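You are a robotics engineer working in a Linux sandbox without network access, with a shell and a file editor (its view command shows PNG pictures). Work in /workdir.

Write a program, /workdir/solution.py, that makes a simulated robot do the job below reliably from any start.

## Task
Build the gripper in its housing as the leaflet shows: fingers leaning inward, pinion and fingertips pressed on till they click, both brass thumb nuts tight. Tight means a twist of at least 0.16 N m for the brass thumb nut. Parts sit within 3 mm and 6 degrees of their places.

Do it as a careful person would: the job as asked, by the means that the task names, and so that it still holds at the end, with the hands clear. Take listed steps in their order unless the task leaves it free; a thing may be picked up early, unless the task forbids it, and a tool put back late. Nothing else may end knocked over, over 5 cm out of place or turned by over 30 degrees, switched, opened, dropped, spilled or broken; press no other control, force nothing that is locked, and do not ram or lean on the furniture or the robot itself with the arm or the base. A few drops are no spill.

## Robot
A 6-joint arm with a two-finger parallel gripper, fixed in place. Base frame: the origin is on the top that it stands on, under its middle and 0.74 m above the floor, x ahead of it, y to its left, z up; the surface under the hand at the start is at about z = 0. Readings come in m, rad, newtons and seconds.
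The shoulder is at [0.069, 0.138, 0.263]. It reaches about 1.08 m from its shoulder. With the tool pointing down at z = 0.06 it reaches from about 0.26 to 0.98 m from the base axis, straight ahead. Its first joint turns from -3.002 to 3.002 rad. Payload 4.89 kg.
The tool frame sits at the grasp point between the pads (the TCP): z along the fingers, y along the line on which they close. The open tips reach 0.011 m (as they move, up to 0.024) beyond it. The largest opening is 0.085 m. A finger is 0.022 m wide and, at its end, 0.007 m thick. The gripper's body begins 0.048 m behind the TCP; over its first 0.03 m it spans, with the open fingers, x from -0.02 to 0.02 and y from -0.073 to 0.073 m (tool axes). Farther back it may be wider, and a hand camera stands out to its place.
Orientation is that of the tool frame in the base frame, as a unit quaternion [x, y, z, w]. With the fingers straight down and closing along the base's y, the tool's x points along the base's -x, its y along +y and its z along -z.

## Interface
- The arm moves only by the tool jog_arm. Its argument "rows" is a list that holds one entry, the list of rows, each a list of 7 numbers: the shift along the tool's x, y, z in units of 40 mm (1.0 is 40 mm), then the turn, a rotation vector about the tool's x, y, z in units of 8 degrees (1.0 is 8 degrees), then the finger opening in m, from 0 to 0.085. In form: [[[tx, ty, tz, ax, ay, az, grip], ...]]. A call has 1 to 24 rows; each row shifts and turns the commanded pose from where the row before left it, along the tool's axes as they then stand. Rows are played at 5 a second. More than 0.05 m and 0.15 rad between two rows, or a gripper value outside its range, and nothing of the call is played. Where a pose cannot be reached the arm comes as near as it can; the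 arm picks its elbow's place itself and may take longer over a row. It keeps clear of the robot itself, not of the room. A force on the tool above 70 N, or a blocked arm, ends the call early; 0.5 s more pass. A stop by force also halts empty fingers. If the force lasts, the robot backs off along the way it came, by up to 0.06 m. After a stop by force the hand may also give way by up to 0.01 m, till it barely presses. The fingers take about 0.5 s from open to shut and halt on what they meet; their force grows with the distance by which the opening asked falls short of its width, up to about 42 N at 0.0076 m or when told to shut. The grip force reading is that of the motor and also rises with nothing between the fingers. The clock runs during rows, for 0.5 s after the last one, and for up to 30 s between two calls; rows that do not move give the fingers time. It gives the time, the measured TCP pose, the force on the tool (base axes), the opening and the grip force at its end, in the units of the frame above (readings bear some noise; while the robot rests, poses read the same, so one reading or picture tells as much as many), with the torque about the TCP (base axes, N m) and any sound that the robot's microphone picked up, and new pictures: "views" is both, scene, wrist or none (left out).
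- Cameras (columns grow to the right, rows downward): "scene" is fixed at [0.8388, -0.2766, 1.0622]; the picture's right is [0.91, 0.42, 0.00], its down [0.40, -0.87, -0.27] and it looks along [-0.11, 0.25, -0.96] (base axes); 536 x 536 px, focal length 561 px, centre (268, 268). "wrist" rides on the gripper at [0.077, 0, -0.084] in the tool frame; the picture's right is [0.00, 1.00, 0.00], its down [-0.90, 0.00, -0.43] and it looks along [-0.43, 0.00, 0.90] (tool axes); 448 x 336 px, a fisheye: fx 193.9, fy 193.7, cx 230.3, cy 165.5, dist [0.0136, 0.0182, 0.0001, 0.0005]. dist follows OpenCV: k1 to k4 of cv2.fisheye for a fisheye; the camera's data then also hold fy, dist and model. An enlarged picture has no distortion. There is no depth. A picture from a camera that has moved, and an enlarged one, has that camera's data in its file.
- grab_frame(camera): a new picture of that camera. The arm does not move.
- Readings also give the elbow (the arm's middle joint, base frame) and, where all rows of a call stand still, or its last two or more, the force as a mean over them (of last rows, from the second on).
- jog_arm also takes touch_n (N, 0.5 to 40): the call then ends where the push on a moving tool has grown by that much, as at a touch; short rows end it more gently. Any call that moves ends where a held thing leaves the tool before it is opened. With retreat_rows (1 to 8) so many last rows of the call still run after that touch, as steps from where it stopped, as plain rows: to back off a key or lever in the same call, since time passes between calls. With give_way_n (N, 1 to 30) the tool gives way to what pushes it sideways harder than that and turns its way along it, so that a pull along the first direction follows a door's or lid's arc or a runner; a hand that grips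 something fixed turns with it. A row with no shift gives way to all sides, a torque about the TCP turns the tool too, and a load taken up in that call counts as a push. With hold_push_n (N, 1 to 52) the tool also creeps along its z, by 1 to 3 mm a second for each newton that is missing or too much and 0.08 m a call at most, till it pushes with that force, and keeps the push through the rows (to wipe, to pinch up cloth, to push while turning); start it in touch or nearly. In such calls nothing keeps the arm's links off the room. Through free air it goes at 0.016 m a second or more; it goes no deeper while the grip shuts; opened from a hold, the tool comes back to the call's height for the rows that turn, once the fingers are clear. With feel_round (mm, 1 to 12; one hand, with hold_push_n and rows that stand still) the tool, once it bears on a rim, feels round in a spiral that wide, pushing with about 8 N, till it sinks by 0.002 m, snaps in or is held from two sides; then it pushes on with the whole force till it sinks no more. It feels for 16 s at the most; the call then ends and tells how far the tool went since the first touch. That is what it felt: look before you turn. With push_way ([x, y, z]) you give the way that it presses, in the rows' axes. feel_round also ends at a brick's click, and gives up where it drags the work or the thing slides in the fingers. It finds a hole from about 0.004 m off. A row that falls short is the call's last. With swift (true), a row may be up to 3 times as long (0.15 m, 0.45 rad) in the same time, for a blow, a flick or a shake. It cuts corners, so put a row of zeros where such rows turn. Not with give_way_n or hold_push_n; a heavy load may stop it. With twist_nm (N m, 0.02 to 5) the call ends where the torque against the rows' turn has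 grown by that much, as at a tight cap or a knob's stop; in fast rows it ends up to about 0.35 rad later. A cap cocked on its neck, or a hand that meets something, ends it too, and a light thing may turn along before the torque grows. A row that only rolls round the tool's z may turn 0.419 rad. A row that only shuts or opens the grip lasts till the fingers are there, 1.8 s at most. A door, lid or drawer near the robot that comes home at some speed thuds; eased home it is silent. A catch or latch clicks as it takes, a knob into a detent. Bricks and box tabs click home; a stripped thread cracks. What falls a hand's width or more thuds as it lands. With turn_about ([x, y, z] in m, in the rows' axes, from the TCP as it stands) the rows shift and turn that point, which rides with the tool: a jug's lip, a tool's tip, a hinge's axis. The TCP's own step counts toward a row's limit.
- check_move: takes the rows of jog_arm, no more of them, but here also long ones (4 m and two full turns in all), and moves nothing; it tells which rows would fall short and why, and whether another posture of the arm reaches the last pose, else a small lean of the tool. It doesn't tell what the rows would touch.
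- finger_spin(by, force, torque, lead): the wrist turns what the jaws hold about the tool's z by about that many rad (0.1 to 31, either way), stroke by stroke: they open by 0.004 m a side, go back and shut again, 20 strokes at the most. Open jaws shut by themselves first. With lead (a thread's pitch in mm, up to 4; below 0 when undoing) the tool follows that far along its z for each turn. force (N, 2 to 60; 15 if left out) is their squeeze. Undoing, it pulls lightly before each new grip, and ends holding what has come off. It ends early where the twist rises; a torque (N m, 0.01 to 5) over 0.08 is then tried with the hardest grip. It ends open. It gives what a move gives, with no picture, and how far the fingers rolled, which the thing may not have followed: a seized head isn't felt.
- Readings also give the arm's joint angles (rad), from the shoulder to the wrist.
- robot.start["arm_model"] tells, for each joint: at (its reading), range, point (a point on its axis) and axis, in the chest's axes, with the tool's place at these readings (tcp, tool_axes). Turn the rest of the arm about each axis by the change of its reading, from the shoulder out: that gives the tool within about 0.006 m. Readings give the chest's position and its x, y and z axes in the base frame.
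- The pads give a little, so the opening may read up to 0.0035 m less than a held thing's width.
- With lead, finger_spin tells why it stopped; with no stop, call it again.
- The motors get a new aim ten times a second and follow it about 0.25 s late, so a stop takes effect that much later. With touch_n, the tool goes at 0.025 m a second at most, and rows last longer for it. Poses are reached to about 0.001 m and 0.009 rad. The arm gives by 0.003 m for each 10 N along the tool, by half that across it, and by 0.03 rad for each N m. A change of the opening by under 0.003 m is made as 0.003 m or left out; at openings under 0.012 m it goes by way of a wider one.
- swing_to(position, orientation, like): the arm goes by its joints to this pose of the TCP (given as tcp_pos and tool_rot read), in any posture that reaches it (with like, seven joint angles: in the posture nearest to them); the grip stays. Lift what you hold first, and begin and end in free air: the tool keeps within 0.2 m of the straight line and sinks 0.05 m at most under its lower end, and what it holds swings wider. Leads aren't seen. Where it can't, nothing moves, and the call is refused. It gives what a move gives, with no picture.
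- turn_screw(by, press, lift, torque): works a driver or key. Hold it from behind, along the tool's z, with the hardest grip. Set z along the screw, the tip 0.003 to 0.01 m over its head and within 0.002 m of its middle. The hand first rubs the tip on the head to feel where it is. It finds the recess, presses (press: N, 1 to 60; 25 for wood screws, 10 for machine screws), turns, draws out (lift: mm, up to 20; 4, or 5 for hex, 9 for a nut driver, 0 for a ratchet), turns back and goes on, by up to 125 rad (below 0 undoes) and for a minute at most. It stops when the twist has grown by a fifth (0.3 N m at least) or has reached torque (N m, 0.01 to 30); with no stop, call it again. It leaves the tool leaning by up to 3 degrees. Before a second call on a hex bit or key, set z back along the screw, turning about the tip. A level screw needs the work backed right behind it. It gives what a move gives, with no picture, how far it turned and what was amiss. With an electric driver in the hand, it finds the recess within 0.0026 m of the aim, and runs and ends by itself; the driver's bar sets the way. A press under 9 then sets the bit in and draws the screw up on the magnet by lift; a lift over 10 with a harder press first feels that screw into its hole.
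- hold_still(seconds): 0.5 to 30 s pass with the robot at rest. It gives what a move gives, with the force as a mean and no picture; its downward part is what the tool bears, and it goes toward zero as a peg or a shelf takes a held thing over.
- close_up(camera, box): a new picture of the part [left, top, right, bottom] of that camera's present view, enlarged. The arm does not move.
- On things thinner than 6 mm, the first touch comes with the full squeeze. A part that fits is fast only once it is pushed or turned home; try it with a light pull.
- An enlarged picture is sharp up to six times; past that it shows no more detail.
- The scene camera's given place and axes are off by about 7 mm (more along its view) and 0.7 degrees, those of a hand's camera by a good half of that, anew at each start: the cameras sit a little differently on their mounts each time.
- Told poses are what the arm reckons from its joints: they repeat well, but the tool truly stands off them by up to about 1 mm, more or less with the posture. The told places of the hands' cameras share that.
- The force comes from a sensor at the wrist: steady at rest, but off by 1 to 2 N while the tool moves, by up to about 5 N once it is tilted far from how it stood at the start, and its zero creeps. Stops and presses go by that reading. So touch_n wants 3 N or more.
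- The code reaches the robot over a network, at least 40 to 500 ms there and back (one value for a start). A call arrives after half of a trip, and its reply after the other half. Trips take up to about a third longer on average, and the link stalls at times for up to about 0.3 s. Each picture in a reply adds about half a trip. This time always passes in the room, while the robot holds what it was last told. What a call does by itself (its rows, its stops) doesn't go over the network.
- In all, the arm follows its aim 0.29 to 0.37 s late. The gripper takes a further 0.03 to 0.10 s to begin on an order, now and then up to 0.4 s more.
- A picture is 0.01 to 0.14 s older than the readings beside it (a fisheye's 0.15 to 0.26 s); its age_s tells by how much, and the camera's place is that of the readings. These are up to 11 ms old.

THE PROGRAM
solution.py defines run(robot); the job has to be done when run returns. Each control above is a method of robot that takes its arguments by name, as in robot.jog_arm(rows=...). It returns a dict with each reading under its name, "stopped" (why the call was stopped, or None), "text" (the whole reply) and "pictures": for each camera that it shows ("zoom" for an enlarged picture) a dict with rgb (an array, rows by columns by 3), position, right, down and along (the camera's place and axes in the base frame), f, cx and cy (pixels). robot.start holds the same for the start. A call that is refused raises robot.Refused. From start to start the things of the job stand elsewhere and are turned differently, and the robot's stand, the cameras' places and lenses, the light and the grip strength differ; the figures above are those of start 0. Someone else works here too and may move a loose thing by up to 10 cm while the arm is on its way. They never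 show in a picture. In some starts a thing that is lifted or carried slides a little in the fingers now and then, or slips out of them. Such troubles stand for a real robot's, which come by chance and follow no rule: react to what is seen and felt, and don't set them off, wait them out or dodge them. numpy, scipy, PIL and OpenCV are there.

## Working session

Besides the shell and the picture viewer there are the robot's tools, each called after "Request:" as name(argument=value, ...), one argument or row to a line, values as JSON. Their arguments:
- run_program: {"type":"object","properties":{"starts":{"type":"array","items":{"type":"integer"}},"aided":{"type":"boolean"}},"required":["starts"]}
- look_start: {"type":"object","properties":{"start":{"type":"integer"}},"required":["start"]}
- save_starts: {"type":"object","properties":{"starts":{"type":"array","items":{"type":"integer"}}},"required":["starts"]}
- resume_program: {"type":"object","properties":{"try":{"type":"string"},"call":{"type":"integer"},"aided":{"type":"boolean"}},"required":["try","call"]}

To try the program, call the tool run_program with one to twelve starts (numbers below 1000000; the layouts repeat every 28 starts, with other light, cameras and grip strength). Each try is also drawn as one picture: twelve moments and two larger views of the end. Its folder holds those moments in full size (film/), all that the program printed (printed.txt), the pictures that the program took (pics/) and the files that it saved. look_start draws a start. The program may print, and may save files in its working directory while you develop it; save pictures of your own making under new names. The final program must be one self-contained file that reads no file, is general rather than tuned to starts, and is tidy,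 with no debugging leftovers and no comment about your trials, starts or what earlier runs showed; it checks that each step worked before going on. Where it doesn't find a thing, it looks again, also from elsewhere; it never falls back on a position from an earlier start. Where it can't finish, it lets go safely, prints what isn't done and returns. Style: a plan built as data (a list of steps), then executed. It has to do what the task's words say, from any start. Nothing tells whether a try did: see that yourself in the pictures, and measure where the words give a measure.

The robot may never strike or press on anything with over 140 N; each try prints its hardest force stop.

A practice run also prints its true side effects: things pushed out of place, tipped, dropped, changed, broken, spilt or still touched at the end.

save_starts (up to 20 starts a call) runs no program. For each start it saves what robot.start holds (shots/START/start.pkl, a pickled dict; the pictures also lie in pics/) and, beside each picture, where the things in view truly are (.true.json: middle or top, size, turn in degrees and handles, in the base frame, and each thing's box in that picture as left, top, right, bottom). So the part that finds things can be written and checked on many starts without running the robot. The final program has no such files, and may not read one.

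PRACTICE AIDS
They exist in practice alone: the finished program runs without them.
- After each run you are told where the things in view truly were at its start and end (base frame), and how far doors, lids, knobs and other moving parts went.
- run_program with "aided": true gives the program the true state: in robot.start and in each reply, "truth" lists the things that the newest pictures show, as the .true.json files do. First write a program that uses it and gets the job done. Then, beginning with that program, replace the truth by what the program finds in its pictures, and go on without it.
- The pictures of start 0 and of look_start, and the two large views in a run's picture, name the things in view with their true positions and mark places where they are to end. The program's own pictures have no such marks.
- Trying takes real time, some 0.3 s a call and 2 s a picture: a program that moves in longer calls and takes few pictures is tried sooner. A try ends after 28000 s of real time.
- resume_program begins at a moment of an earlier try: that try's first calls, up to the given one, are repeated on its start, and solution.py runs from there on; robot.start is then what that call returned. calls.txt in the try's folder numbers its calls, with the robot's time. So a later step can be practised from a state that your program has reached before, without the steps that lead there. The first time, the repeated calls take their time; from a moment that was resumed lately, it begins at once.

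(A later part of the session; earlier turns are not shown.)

```bash
cd /workdir && wc -l src/*.py && cat build.sh && cat src/00_head.py src/10_shapes.py
```

```text
   90 src/00_head.py
  215 src/10_shapes.py
   98 src/20_kinds.py
  328 src/30_vision.py
   94 src/40_body.py
   86 src/50_arm.py
  119 src/60_room.py
  165 src/65_grips.py
  190 src/70_bench.py
   32 src/75_plan.py
  358 src/80_work.py
   28 src/90_run.py
 1803 total
#!/bin/bash
cd /workdir; cat src/[0-9]*.py > dev/sol.py
if [ -n "$1" ]; then cat dev/sol.py "$@" > solution.py; else cp dev/sol.py solution.py; fi
"""Builds the rack-and-pinion gripper of the leaflet in its housing.

Every part is known as a shape. The shapes are fitted to the edges in the
pictures: on the table, in the fingers and once put in. The job is a list of
steps (PLAN); each step fetches a part, puts it in and checks the result.
Lengths are in metres, except in the shape tables, which are in millimetres.
"""
from contextlib import suppress
from copy import copy
from dataclasses import dataclass, replace
from functools import cached_property, lru_cache, partial
from itertools import batched, groupby, islice, product

import cv2
import numpy as np
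from numpy.linalg import inv, norm
from scipy.spatial import ConvexHull, KDTree
from scipy.spatial.transform import Rotation

MM = 0.001
DEG = np.pi / 180
EX, EY, EZ = np.eye(3)


class Trouble(Exception):
    """Something did not go as it should."""


# ---------------------------------------------------------------- frames

def frame(shift=(0, 0, 0), turn=(0, 0, 0)):
    """A pose as a 4 x 4 matrix, from a shift and a rotation vector."""
    pose = np.eye(4)
    pose[:3, :3] = cv2.Rodrigues(np.array(turn, float))[0]
    pose[:3, 3] = shift
    return pose


def axes_frame(x, y, z, origin):
    pose = np.eye(4)
    pose[:3] = np.column_stack([x, y, z, origin])
    return pose


def spin(angle):
    return frame(turn=(0, 0, angle))


def raised(pose, height):
    return frame((0, 0, height)) @ pose


def apply(pose, points):
    return np.asarray(points) @ pose[:3, :3].T + pose[:3, 3]


def turn_of(pose):
    return Rotation.from_matrix(pose[:3, :3]).as_rotvec()


def unit(vector):
    return vector / (norm(vector, axis=-1, keepdims=True) + 1e-12)


def cross(a, b):
    return np.array([a[1] * b[2] - a[2] * b[1], a[2] * b[0] - a[0] * b[2], a[0] * b[1] - a[1] * b[0]])


def swing(start, end):
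    """The shortest rotation vector that takes one direction to another."""
    axis = cross(start, end)
    angle = np.arctan2(norm(axis), start @ end)
    return angle * (unit(axis) if norm(axis) > 1e-9 else EY)


def apart(a, b):
    """The distance and the angle between two poses."""
    return norm(a[:3, 3] - b[:3, 3]), norm(turn_of(inv(a) @ b))


def part_way(start, end, share):
    step = inv(start) @ end
    return start @ frame(share * step[:3, 3], share * turn_of(step))


def nudged(pose, pivot, change):
    """The pose shifted by change[:3] and turned by change[3:] about the pivot."""
    return frame(pivot + change[:3], change[3:6]) @ frame(-pivot) @ pose


# ---------------------------------------------------------------- shapes

def rect(x0, x1, y0, y1, z):
    return [(x0, y0, z), (x1, y0, z), (x1, y1, z), (x0, y1, z)]


def box(x0, x1, y0, y1, z0, z1):
    return rect(x0, x1, y0, y1, z0) + rect(x0, x1, y0, y1, z1)


def ring(radius, z, y=0.0, sides=20):
    angles = np.arange(sides) * 2 * np.pi / sides
    return [(radius * np.cos(a), y + radius * np.sin(a), z) for a in angles]


def rod(radius, z0, z1, y=0.0, sides=20):
    return ring(radius, z0, y, sides) + ring(radius, z1, y, sides)


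def rounded(corners, radius):
    """The solid that balls of this radius span when set at the corners."""
    ball = unit(np.array([p for p in product((-1, 0, 1), repeat=3) if any(p)], float))
    return (np.array(corners, float)[:, None] + radius * ball).reshape(-1, 3)


def loop(points, normal):
    """Lines round the points, drawn on a face with this normal."""
    return [(a, b, normal) for a, b in zip(points, points[1:] + points[:1])]


def belt(x0, x1, y0, y1, z):
    """Lines round the four sides of a box."""
    sides = zip(loop(rect(x0, x1, y0, y1, z), None), (-EY, EX, EY, -EX))
    return [(a, b, normal) for (a, b, _), normal in sides]


class Solid:
    """A union of convex pieces, each given by its corners in millimetres."""

    def __init__(self, pieces):
        self.hulls = [ConvexHull(np.array(piece, float) * MM) for piece in pieces]
        planes = [np.unique(hull.equations.round(7), axis=0) for hull in self.hulls]
        self.planes = np.vstack(planes)
        self.first_plane = np.cumsum([0] + [len(p) for p in planes[:-1]])
        self.pieces = [hull.points[hull.vertices] for hull in self.hulls]
        self.corners = np.vstack(self.pieces)
        self.middle = (self.corners.min(0) + self.corners.max(0)) / 2
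        self.radius = norm(self.corners - self.middle, axis=1).max()

    def distance(self, points):
        """How far the points lie outside (a lower bound); below zero inside."""
        heights = self.planes[:, :3] @ points.T + self.planes[:, 3:]
        return np.min([piece.max(0) for piece in np.split(heights, self.first_plane[1:])], axis=0)

    def hides(self, eye, points, margin=-0.15 * MM):
        """Whether the solid, grown by the margin, lies between the eye and each point."""
        rays = points - eye
        hidden = norm(np.cross(unit(rays), self.middle - eye), axis=1) < self.radius + abs(margin)
        if hidden.any():
            rate = rays[hidden] @ self.planes[:, :3].T
            rate[abs(rate) < 1e-12] = 1e-12
            crossing = (margin - self.planes[:, :3] @ eye - self.planes[:, 3]) / rate
            enter = np.maximum.reduceat(np.where(rate < 0, crossing, 0), self.first_plane, axis=1)
            leave = np.minimum.reduceat(np.where(rate > 0, crossing, 1), self.first_plane, axis=1)
            hidden[hidden] = (np.maximum(enter, 0) < np.minimum(leave, 1)).any(1)
        return hidden


class Shape(Solid):
    """A solid with lines drawn on it.

    It keeps points along its edges, to be matched with pictures, and points
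    on its skin, to read its colour and to keep the hand clear of it.
    """

    def __init__(self, pieces, lines=(), spacing=0.8):
        super().__init__(pieces)
        self.mass_centre = np.average([piece.mean(0) for piece in self.pieces], 0,
                                      [hull.volume for hull in self.hulls])
        self._sample_edges(lines, spacing * MM)
        self._sample_skin(4 * spacing * MM)

    def _sample_edges(self, lines, spacing):
        edges = [(np.array(a) * MM, np.array(b) * MM, n, n) for a, b, n in lines]
        for hull in self.hulls:
            normals = hull.equations[:, :3]
            for (face, corner), other in np.ndenumerate(hull.neighbors):
                if face < other and normals[face] @ normals[other] < 0.9999:
                    ends = hull.points[np.delete(hull.simplices[face], corner)]
                    edges.append((*ends, normals[face], normals[other]))
        samples = []
        for a, b, left, right in edges:
            count = round(norm(b - a) / spacing)
            samples += [(a + (b - a) * (i + 0.5) / count, unit(b - a), left, right)
                        for i in range(count)]
        points, along, left, right = np.array(samples, float).transpose(1, 0, 2)
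        bend = (left * right).sum(1)
        drawn = bend > 0.9999
        outer = np.ones(len(points), bool)
        for own, other in ((left, right), (right, left)):
            onto_face = unit(own * bend[:, None] - other)
            outer &= self.distance(points + 0.1 * MM * (own + onto_face)) > 0
        keep = outer | drawn
        self.points, self.along = points[keep], along[keep]
        self.left, self.right = left[keep], right[keep]
        self.sharp = (drawn | (bend < 0.65))[keep]

    def _sample_skin(self, spacing):
        random = np.random.default_rng(0)
        points, normals = [], []
        for hull in self.hulls:
            faces = hull.points[hull.simplices]
            areas = norm(np.cross(faces[:, 1] - faces[:, 0], faces[:, 2] - faces[:, 0]), axis=1)
            chosen = random.choice(len(faces), int(hull.area / spacing ** 2) + 1, p=areas / areas.sum())
            weights = random.dirichlet(np.ones(3), len(chosen))
            points.append(np.einsum("nk,nkd->nd", weights, faces[chosen]))
            normals.append(hull.equations[chosen, :3])
        points, normals = np.vstack(points), np.vstack(normals)
        outer = self.distance(points + 0.1 * MM * normals) > 0
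        self.skin, self.skin_normals = points[outer], normals[outer]
        outline = np.vstack([self.corners, self.points])
        _, distinct = np.unique(np.round(outline / spacing), axis=0, return_index=True)
        self.cloud = np.vstack([self.skin, outline[distinct]])

    def edges_seen(self, eye, most=2000):
        """The indices of the edge points that show from this eye (in the shape's frame)."""
        rays = unit(eye - self.points)
        left, right = (rays * self.left).sum(1), (rays * self.right).sum(1)
        end_on = abs((rays * self.along).sum(1)) > 0.88
        facing = np.flatnonzero(((left * right < 0) | (self.sharp & (np.maximum(left, right) > 0.15))) & ~end_on)
        facing = facing[::len(facing) // most + 1]
        return facing[~self.hides(eye, self.points[facing])]

    def skin_seen(self, eye):
        facing = self.skin[(unit(eye - self.skin) * self.skin_normals).sum(1) > 0.2]
        return facing[~self.hides(eye, facing)]


def housing_shape():
    """Origin on the table under the pinion's axis; the servo's pocket lies toward +x."""
    pieces = [box(-46.1, -10.4, -10.3, 10.3, 27.3, 46.7), box(30.4, 46.1, -10.3, 10.3, 27.3, 46.7),
              box(-10.4, 30.4, -10.3, 10.3, 27.3, 32.2), rod(45.3, 0, 6, sides=36)]
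    for s in (1, -1):
        pieces += [box(-75.9, 75.9, s * 31.8, s * 34.9, 27.3, 80.1),
                   box(-75.9, 75.9, s * 16.6, s * 31.8, 27.3, 70.3),
                   box(s * 46.1, s * 75.9, -16.6, 16.6, 27.3, 70.3),
                   box(-46.1, 46.1, s * 10.3, s * 16.6, 27.3, 46.7),
                   box(-13.8, 13.8, s * 34.9, s * 56.8, 63.1, 80.1),
                   rod(3, 80.1, 90.6, s * 46, 12) + ring(2.1, 92.6, s * 46, 12)]
    return Shape(pieces, spacing=1.2)


def servo_shape():
    outline = (-9.9, 29.9, -9.8, 9.8)
    pieces = [box(*outline, 0, 35.7), rod(3, 37.9, 42.6) + ring(2.25, 44)]
    return Shape(pieces, belt(*outline, 10) + belt(*outline, 26.4))


def pinion_shape():
    """Eighteen teeth, with a gap on the x axis and so a tooth on the y axis."""
    flank = ((15.1, 1.75), (18.1, 1.3), (19.85, 0.53))
    tooth = [(x, s * y, z) for x, y in flank for s in (1, -1) for z in (0, 9)]
    teeth = [apply(spin((10 + 20 * i) * DEG), tooth) for i in range(18)]
    return Shape([rod(15.6, 0, 9, sides=36)] + teeth, loop(ring(3.3, 9), EZ) + loop(ring(3.3, 0), -EZ))


def rack_shape():
    """Origin under the post; the toothed bar runs along +x."""
    pieces = [box(-8, 75, -30.9, -20.5, 0, 8.1), box(-8, 8, -20.5, 10, 0, 8.1),
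              box(-6, 6, -5, 5, 8.1, 30.1) + rect(-4.9, 4.9, -3.9, 3.9, 32.2)]
    flank = ((2.27, -20.5), (0.72, -16.2))
    for x in 12.15 + 2 * np.pi * np.arange(10):
        pieces.append([(x + s * half, y, z) for half, y in flank for s in (1, -1) for z in (0, 8.1)])
    return Shape(pieces)


def cover_shape():
    corner = [(15.8 + 10.1 * np.cos(a), 46.8 + 10.1 * np.sin(a)) for a in np.linspace(0, np.pi / 2, 5)]
    plate = [(i * x, j * y, z) for x, y in corner for i in (1, -1) for j in (1, -1) for z in (0, 5)]
    holes = [line for y in (46, -46) for z, normal in ((5, EZ), (0, -EZ))
             for line in loop(ring(3.75, z, y), normal)]
    return Shape([plate, box(-12.7, 12.7, -7.8, 7.8, 5, 17.1)], holes)


def nut_shape():
    bore = loop(ring(3.3, 13.1), EZ) + loop(ring(3.3, 0), -EZ)
    return Shape([rod(10.85, 4, 13.1, sides=32), ring(8, 0, sides=32) + ring(10, 4, sides=32)],
                 bore + loop(ring(10, 4), -EZ))


def finger_shape():
    """Origin at the mouth of the socket; the finger leans toward +x."""
    foot, knee = (rect(-9.15, 9.15, -8.35, 8.35, z) for z in (1.2, 26))
    head = rect(2.7, 17.1, -8.35, 8.35, 55) + [(17.1, -8.35, 44.5), (17.1, 8.35, 44.5)]
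    pieces = [rounded(foot + knee, 1.2), rounded(knee + head, 1.2),
              box(6.1, 14.1, -5, 5, 56.2, 63.2) + rect(7.1, 13.1, -4, 4, 64.1)]
    return Shape(pieces, loop(rect(-6.4, 6.4, -5.4, 5.4, 0), -EZ))


def tip_shape():
    """Origin at the mouth of the socket; both x faces are ribbed."""
    ribs = [((s * 8.25, -6.5, z), (s * 8.25, 6.5, z), s * EX) for s in (1, -1) for z in (12.5, 16, 19.5)]
    pieces = [box(-7.7, 7.7, -9.2, 9.2, 0, 8.8), rounded(box(-6.6, 6.6, -7.9, 7.9, 10.5, 21.3), 1.6)]
    return Shape(pieces, loop(rect(-4.6, 4.6, -5.5, 5.5, 0), -EZ) + ribs)


def leaflet_shape():
    """Origin at the middle of its lower edge; it leans back toward +y, with a ruled frame on its face."""
    up = unit(np.array([0, 134, 265.0]))
    rules = [((-201, v), (201, v)) for v in (7, 93.5, 180, 266)]
    rules += [((u, 7 if u % 201 == 0 else 93.5), (u, 266)) for u in (-201, -100.5, 0, 100.5, 201)]
    lines = [(*(u * EX + v * up for u, v in rule), np.cross(EX, up)) for rule in rules]
    return Shape([rect(-210, 210, 0, 1, 0) + rect(-210, 210, 134, 135, 265)], lines, spacing=3)
```

```bash
cd /workdir && cat src/20_kinds.py
```

```text
@dataclass(eq=False)
class Kind:
    """A kind of part: its shape and colour, and where it can be gripped."""

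    name: str
    shape: Shape
    colour: str
    grips: list = ()        # for putting it in: (centre in mm, closing axis, width in mm)
    spare_grips: list = ()  # more of them, only for moving it to a better place
    fold: int = 1           # it looks the same this many times in a turn about its z
    usual: int = 1          # it comes in one of its first so many rests
    flip: float = None      # the height of its middle in mm, if it is the same upside down
    brass_top: float = 99   # the height in mm above which it is of brass

    def __post_init__(self):
        self.twins = [spin(2 * np.pi * i / self.fold) for i in range(self.fold)]
        if self.flip:
            self.twins += [twin @ frame((0, 0, 2 * self.flip * MM), np.pi * EX) for twin in self.twins]
        self.hull = ConvexHull(self.shape.corners)
        self.outmost = self.hull.points[self.hull.vertices]
        self.rests = []     # the poses in which it can lie on the table, upright first
        for down in [-EZ, *np.unique(self.hull.equations[:, :3].round(4), axis=0)]:
            rest = self.on_table(frame(turn=swing(unit(down), -EZ)))
            if self.is_steady(rest) and not any(self.lies_like(rest, other) for other in self.rests):
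                self.rests.append(rest)

    def on_table(self, pose):
        """The part turned as in the pose, touching the table, with its middle over the origin."""
        return frame(-np.r_[apply(pose, self.shape.middle)[:2], apply(pose, self.outmost)[:, 2].min()]) @ pose

    def is_steady(self, pose):
        corners, weight = apply(pose, self.outmost) / MM, apply(pose, self.shape.mass_centre) / MM
        base = cv2.convexHull(corners[corners[:, 2] < 0.15, :2].astype(np.float32))
        return cv2.pointPolygonTest(base, weight[:2].tolist(), True) > 0.06 * weight[2]

    def lies_like(self, pose, other):
        return (pose @ self.twins)[:, 2, :3].dot(other[2, :3]).max() > 0.985

    @lru_cache(maxsize=None)
    def tips_into(self, up):
        """For a part let go with this direction of its own up: the rest that it surely takes, and its new up."""
        ups = (np.array(self.rests)[:, None] @ self.twins)[..., 2, :3]
        rest, twin = np.unravel_index((ups @ up).argmax(), ups.shape[:2])
        way = unit(np.linspace(ups[rest, twin], up + 0.15 * unit(up - ups[rest, twin]), 6))
        heights = (way @ (self.shape.mass_centre - self.outmost).T).max(1)
        return (rest, ups[rest, twin]) if np.diff(heights).min() > -0.05 * MM else None


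@dataclass(eq=False)
class Thing:
    kind: Kind
    pose: np.ndarray
    support: float = 1.0

    @property
    def body(self):
        return self.kind.shape, self.pose

    @property
    def middle(self):
        return apply(self.pose, self.kind.shape.middle)

    @property
    def upright(self):
        return self.kind.lies_like(self.pose, self.kind.rests[0])


def by_corners(centre, length, width, other=EX):
    """The two grips across the corners of a block that is so long along the other axis, and so wide along y."""
    return [(centre, unit(EY + side * other), (length + width) / np.sqrt(2)) for side in (1, -1)]


HOUSING = Kind("housing", housing_shape(), "dark")
LEAFLET = Kind("leaflet", leaflet_shape(), "grey")
SERVO = Kind("servo", servo_shape(), "dark", [((10, 0, 31), EX, 40)],
             [((10, 0, 27), EY, 20), ((10, 0, 18), EY, 20), ((10, 0, 18), EX, 40), *by_corners((10, 0, 27), 40, 20)],
             brass_top=38)
PINION = Kind("pinion", pinion_shape(), "yellow", [((0, 0, 4.5), EX, 39.2)], [], 18, flip=4.5)
RACK = Kind("rack", rack_shape(), "grey", [((0, 0, 19), EX, 12), ((0, 0, 19), EY, 10)],
            [((45, -23.5, 4), EY, 14.7), ((0, 2, 4), EX, 16), ((0, -10.5, 4), EY, 41), ((45, -25, 4), EZ, 8.1),
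             *by_corners((0, 0, 19), 12, 10)])
COVER = Kind("cover plate", cover_shape(), "grey", [((0, 0, 11), EY, 15.6), ((0, 0, 11), EX, 25)],
             [*by_corners((0, 0, 11), 25, 15.6), *(((0, y, 2.4), EX, 51.6) for y in (0, 35, -35))], 2)
NUT = Kind("thumb nut", nut_shape(), "brass", [((0, 0, 10), EX, 21.7)], [((0, 0, 7.5), EX, 21.7)], 32)
FINGER = Kind("finger", finger_shape(), "orange", [((7, 0, 44), EY, 19.2)],
              [((2, 0, 28), EY, 19.2), *(((0, y, 14), EX, 20.4) for y in (0, 4, -4)), ((8, 0, 32), EZ, 64),
               ((10, 0, 59.5), EX, 8), ((10, 0, 59.5), EY, 10), *by_corners((10, 0, 59.5), 8, 10)])
TIP = Kind("fingertip", tip_shape(), "teal", [((0, 0, 14), EY, 19), ((0, 0, 14), EX, 16.4)],
           [((0, 0, 11.5), EZ, 23), *by_corners((0, 0, 11.5), 22, 18, EZ)], 2, usual=2)
ROLLER = Kind("roller of the next kit", Shape([rod(6.5, 0, 16)], loop(ring(3.3, 16), EZ)), "brass", fold=20)

# The bench, in the housing's frame: the wall behind it, and the room of the next kit and its leaflet.
WALL = 0.37
NEXT_KIT = Shape([box(405, 600, -180, 150, 0, 22), rect(390, 850, 150, 151, 0) + rect(390, 850, 284, 285, 265)],
                 spacing=4)
STAND = Shape([box(-160, 190, -130, 130, 0, 100), np.add(rod(65, 100, 340), (60, 0, 0))], spacing=5)
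```

```bash
cd /workdir && cat src/60_room.py src/65_grips.py
```

```text
# ---------------------------------------------------------------- keeping clear

HOVER = 0.05        # the hand waits this high over a part
CRUISE = 0.075      # on long ways it passes over the tallest part, wherever that may be


class Room:
    """The bench and the bodies (shape, pose) on it, for telling where the arm may go.

    Barred are the tool's poses that it could not get to, although they seemed free.
    """

    def __init__(self, housing, bodies, barred=()):
        self.housing, self.table, self.barred = housing, housing[2, 3], barred
        self.margin = 0.0
        self.backward = unit(housing[:3, 1] * (1, 1, 0))
        # A robot that stands close to the wall may come as near to it as its own shoulder must.
        self.wall = max(self.backward @ housing[:3, 3] + WALL,
                        self.backward @ SHOULDER + UPPER_ARM_SIDESTEP + LINK_RADII[0] + MM)
        self.bodies = [*bodies, (NEXT_KIT, housing), (STAND, np.eye(4))]
        self.points = np.vstack([apply(pose, shape.cloud) for shape, pose in self.bodies])
        self.owners = np.repeat(range(len(self.bodies)), [len(shape.cloud) for shape, _ in self.bodies])
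        self.tree = KDTree(self.points)

    def with_margin(self, margin):
        """The same room, in which the hand wants so much more space, and more still when it leans."""
        room = copy(self)
        room.margin = margin
        return room

    def gap_to(self, solid, pose, doubt=0.0):
        """The free space round a solid, up to 3 cm, less the doubt for each metre behind its origin."""
        near = self.tree.query_ball_point(apply(pose, solid.middle), solid.radius + 0.03)
        local = apply(inv(pose), self.points[near])
        local = local[((local > solid.corners.min(0) - 0.04) & (local < solid.corners.max(0) + 0.04)).all(1)]
        gap = np.min(solid.distance(local) - doubt * np.maximum(-local[:, 2], 0), initial=0.03)
        if 0 < gap < 0.012:
            corners = apply(pose, solid.corners)
            distances, nearest = self.tree.query(corners, distance_upper_bound=0.012)
            for owner in np.unique(self.owners[nearest[distances < 0.012]]):
                shape, place = self.bodies[owner]
                gap = min(gap, shape.distance(apply(inv(place), corners)).min())
        return gap

    def height_of(self, solid, pose, doubt=0.0):
        heights = apply(pose, solid.corners)[:, 2] - doubt * np.maximum(-solid.corners[:, 2], 0)
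        return heights.min() - self.table

    def wall_gap(self, tool):
        links = arm_points(tool, strained=True)
        if links is None:
            return -1.0
        hand = apply(tool, hand_solid(round(WIDEST / MM)).corners)
        return self.wall - max((links @ self.backward + LINK_RADII).max(), (hand @ self.backward).max() + 0.01)

    def clearance(self, tool, opening, load=None, least_wall_gap=0.0, strained=False):
        """The least free space round the arm, the hand and its load; below zero where it cannot go."""
        links, hand = arm_points(tool, strained), hand_solid(round(opening / MM))
        if links is None or self.wall_gap(tool) < least_wall_gap:
            return -1.0
        links_free = np.minimum(self.tree.query(links, distance_upper_bound=0.1)[0], links[:, 2] - self.table)
        gaps = [(links_free - LINK_RADII).min() - 0.01, self.height_of(hand, tool, 0.06),
                self.gap_to(hand, tool, 0.06) - self.margin * (1 + 2 * tilt_of(tool))]
        if load:
            gaps += [gap(load.kind.shape, tool @ load.pose) for gap in (self.gap_to, self.height_of)]
        return min(gaps)

    def clear_down_to(self, tool, openings):
        """The least free space round the hand as it comes straight down to this pose."""
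        least = np.inf
        for height, opening in product((0, HOVER, HOVER / 2), openings):
            least = min(least, self.clearance(raised(tool, height), opening))
            if least < 0:
                break
        return least

    def plain_route(self, start, goal, opening, load):
        """The lowest clear way up, across and down, as poses; None where there is none."""
        free = partial(self.clearance, opening=opening, load=load, strained=True,
                       least_wall_gap=np.clip(self.wall_gap(start), -0.03, -3 * MM))

        def clear(poses, needed):
            return all(free(pose) >= needed for pose in poses)

        least = np.clip(min(free(start), free(goal)) - MM, -5 * MM, 15 * MM)
        lowest = max(start[2, 3], goal[2, 3])
        if apart(start, goal)[0] > 0.08:
            hanging = apply(start @ load.pose, load.kind.shape.corners)[:, 2].min() if load else start[2, 3] - 0.025
            lowest = max(lowest, self.table + CRUISE + start[2, 3] - hanging)
        for across, height in product(sorted({15 * MM, least})[::-1], np.arange(lowest, max(lowest, 0.4) + 0.01, 0.02)):
            corners = [start, *(within_reach(raised(end, height - end[2, 3])) for end in (start, goal)), goal]
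            legs = [line(a, b) if max(apart(a, b)) > 1e-4 else [] for a, b in zip(corners, corners[1:])]
            if clear(legs[1], across) and clear(legs[0] + legs[2], least):
                return [pose for leg in legs for pose in leg + leg[-1:]]
        return None

    def route(self, start, goal, opening, load=None):
        """A clear way, if need be by first stretching the arm out ahead."""
        poses = self.plain_route(start, goal, opening, load)
        if poses is not None:
            return poses
        elbow_axis, _ = wrist_axes(start[:3, 3], start[:3, 2])
        ahead = 0.5 * cross(elbow_axis, EZ) + SIDESTEP * elbow_axis + 0.08 * EZ
        for turn in sorted(np.arange(-40, 41, 2) * DEG, key=abs):
            via = rolled(SHOULDER + apply(spin(turn), ahead), -EZ, roll_of(start))
            first = self.plain_route(start, via, opening, load)
            second = first and self.plain_route(via, goal, opening, load)
            if second:
                return first + second
        return None


def within_reach(tool):
    """The pose, drawn in toward the shoulder as far as the arm needs."""
    inward = unit((SHOULDER - tool[:3, 3]) * (1, 1, 0))
    nearer = (frame(shift * inward) @ tool for shift in np.arange(0, 0.2, 0.01))
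    return next((pose for pose in nearer if arm_points(pose) is not None), tool)


# ---------------------------------------------------------------- choosing grips

BITES = np.array([6, 4.5, 2.5, 1]) * MM         # how far past a grip's centre the fingers may end
OFFSETS = np.array([0, 3, -3, 6, -6]) * MM      # and how far off their middle it may lie
TILTS = np.array([0, 15, -15, 25, -25, 35, -35, 45, -45, 55, -55, 65, -65]) * DEG
LEANING_TOOLS = np.array([frame(turn=(np.pi + tilt) * EY) for tilt in np.arange(-65, 66, 5) * DEG])
STAGES = [(x, y, 0) for x in np.arange(-0.33, 0.34, 0.03) for y in np.arange(-0.3, 0.04, 0.03)]
LEAST_GAP = 1.2 * MM
MARGINS = (1.6 * MM, 0.6 * MM, 0)


@dataclass
class Grip:
    """A way to hold a part; the hold is the part's pose in the tool frame."""

    hold: np.ndarray
    width: float
    wide: float     # the opening with which the hand comes down over the part
    cost: float

    def tool_for(self, pose):
        return pose @ inv(self.hold)

    @property
    def loose(self):
        return self.width + 5 * MM


def grips_on(thing, table, direct=False):
    """The grips on a part as it lies that are in the arm's reach and keep the hand off the table."""
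    kind = thing.kind
    places = [*kind.grips] if direct else [*kind.grips, *kind.spare_grips]
    twins = kind.twins[:kind.fold // 2 or 1:kind.fold // 16 + 1 - direct * (kind.fold > 16)]
    shifts = [(0, bite) for bite in BITES[:3]] if direct else list(product(OFFSETS, BITES))
    for (rank, (centre, axis, width)), twin in product(enumerate(places), twins):
        pose, width = thing.pose @ twin, width * MM
        closing, centre = pose[:3, :3] @ axis, apply(pose, np.multiply(centre, MM))
        if abs(closing[2]) > 0.45:
            continue
        for tilt, side in product(TILTS[:1] if direct else TILTS, (closing, -closing)):
            along = apply(frame(turn=tilt * closing), unit(closing * closing[2] - EZ))
            tool = axes_frame(cross(side, along), side, along, centre - finger_reach(width) * along)
            if arm_points(tool) is None:
                continue
            height = apply(tool, hand_solid(round(width / MM)).corners)[:, 2].min() - table
            cost = 0.3 * min(rank, 3) + abs(tilt) + 3 * abs(closing[2]) + 0.04 * roll_of(tool) ** 2
            for offset, bite in shifts:
                if height + tool[2, :3] @ (offset, 0, bite) > 1.8 * MM:
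                    hold = inv(tool @ frame((offset, 0, bite))) @ thing.pose
                    for spare in (11 * MM, 6 * MM):
                        yield Grip(hold, width, width + spare, cost + 40 * abs(offset) - 70 * bite - 100 * spare)


def can_take(thing, grip, room):
    """Whether the hand can come down round the part without touching it or anything else."""
    tool = grip.tool_for(thing.pose)
    if any(distance < 8 * MM and angle < 8 * DEG for distance, angle in (apart(tool, bad) for bad in room.barred)):
        return False
    for height, opening in ((0, grip.loose), (0.01, grip.wide), (0.025, grip.wide)):
        cloud = apply(inv(raised(tool, height)) @ thing.pose, thing.kind.shape.cloud)
        if hand_solid(round(opening / MM)).distance(cloud).min() < MM:
            return False
    return room.clear_down_to(tool, [grip.wide]) >= LEAST_GAP


def elbow_room(room, tool, opening):
    """A reward for free space round the hand."""
    return min(room.gap_to(hand_solid(round(opening / MM)), tool), 8 * MM) / (8 * MM)


def best_seat(kind, grip, seat, room):
    """(Cost, pose) for the best of the like poses in which this grip can put the part on its seat."""
    options, room = [], room.with_margin(0)
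    for twin in kind.twins[::kind.fold // 32 + 1]:
        tool = grip.tool_for(seat @ twin)
        if tool[2, 2] < -0.98 and room.clear_down_to(tool, [grip.loose]) > LEAST_GAP / 2:
            options.append((0.04 * roll_of(tool) ** 2 - elbow_room(room, tool, grip.loose), seat @ twin))
    return min(options, key=lambda option: option[0], default=None)


def direct_grip(thing, seat, room):
    """The best grip from straight above that takes a part from where it lies to its seat, or None."""
    if not thing.upright:
        return None
    options = []
    for grip in sorted(grips_on(thing, room.table, direct=True), key=lambda grip: grip.cost):
        seating = can_take(thing, grip, room) and best_seat(thing.kind, grip, seat, room)
        if seating:
            options.append((grip.cost + seating[0] - elbow_room(room, grip.tool_for(thing.pose), grip.wide), grip))
        if len(options) == 6:
            break
    return min(options, key=lambda option: option[0], default=(0, None))[1]


def free_spots(room, near, radius):
    """A few spots on the table with room round them, in easy reach and near a point."""
    spots = apply(room.housing, STAGES)
    free = np.min([room.tree.query(spots + height * EZ)[0] for height in (0.01, 0.06)], axis=0) - radius
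    reach = norm((spots - SHOULDER)[:, :2], axis=1)
    costs = norm(spots - near, axis=1) + 2 * np.maximum(abs(reach - 0.62), 0.12) - 5 * np.minimum(free, 0.07)
    costs[free < 0.015] = np.inf
    chosen = []
    while len(chosen) < 5 and np.isfinite(costs.min()):
        chosen.append(spots[costs.argmin()])
        costs[norm(spots - chosen[-1], axis=1) < 0.07] = np.inf
    return chosen


@dataclass
class WayDown:
    """A way to set a held part on the table, at the origin. Let go, it may still tip over into its rest."""

    pose: np.ndarray
    rest: int
    tipping: np.ndarray
    cost: float

    def at(self, spot, yaw):
        turn = frame(spot, yaw * EZ)
        return replace(self, pose=turn @ self.pose, tipping=turn[:3, :3] @ self.tipping)

    def outcome(self, kind):
        """The part as it will lie."""
        middle = apply(self.pose, kind.shape.middle)
        below = np.r_[middle[:2], apply(self.pose, kind.outmost)[:, 2].min()]
        return Thing(kind, frame(below) @ kind.on_table(frame(turn=self.tipping) @ self.pose))


def ways_down(kind, grip):
    """The ways in which this grip can set a part down, with the fingers side by side and clear of the table."""
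    poses = LEANING_TOOLS @ grip.hold
    hand = (LEANING_TOOLS[:, 2, :3] @ hand_solid(round(grip.width / MM)).corners.T).min(1)
    part = (poses[:, 2, :3] @ kind.outmost.T).min(1) + poses[:, 2, 3]
    for tool, pose in compress(zip(LEANING_TOOLS, poses), hand - part > 1.6 * MM):
        fall = kind.tips_into(tuple(pose[2, :3].round(2)))
        if fall:
            yield pose, fall[0], fall[1], 2 * tilt_of(tool) + 6 * np.arccos(min(1, pose[2, :3] @ fall[1]))


@lru_cache
def moves_to_upright(kind):
    """For each rest, how often the part has to be taken and set down before it stands upright."""
    bare, leads = Room(frame((0.6, 0.3, 0)), []), [set() for _ in kind.rests]
    for rest, reached in zip(kind.rests[1:], leads[1:]):
        thing = Thing(kind, frame((0.6, 0, 0)) @ rest)
        for grip in grips_on(thing, 0):
            more = {way[1] for way in ways_down(kind, grip)} - reached
            if more and can_take(thing, grip, bare):
                reached |= more
    moves = [0] + [9] * len(leads[1:])
    for _ in leads:
        moves = [min([own, *(moves[rest] + 1 for rest in reached)]) for own, reached in zip(moves, leads)]
    return moves


def next_move(thing, seat, room):
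    """The grip for a part, and the pose in which to set it down again if it cannot go straight to its seat."""
    for wary in map(room.with_margin, MARGINS):
        grip = direct_grip(thing, seat, wary)
        move = (grip, None) if grip else relay(thing, seat, wary)
        if move:
            return move
    raise Trouble(f"the hand cannot get at the {thing.kind.name}")
```

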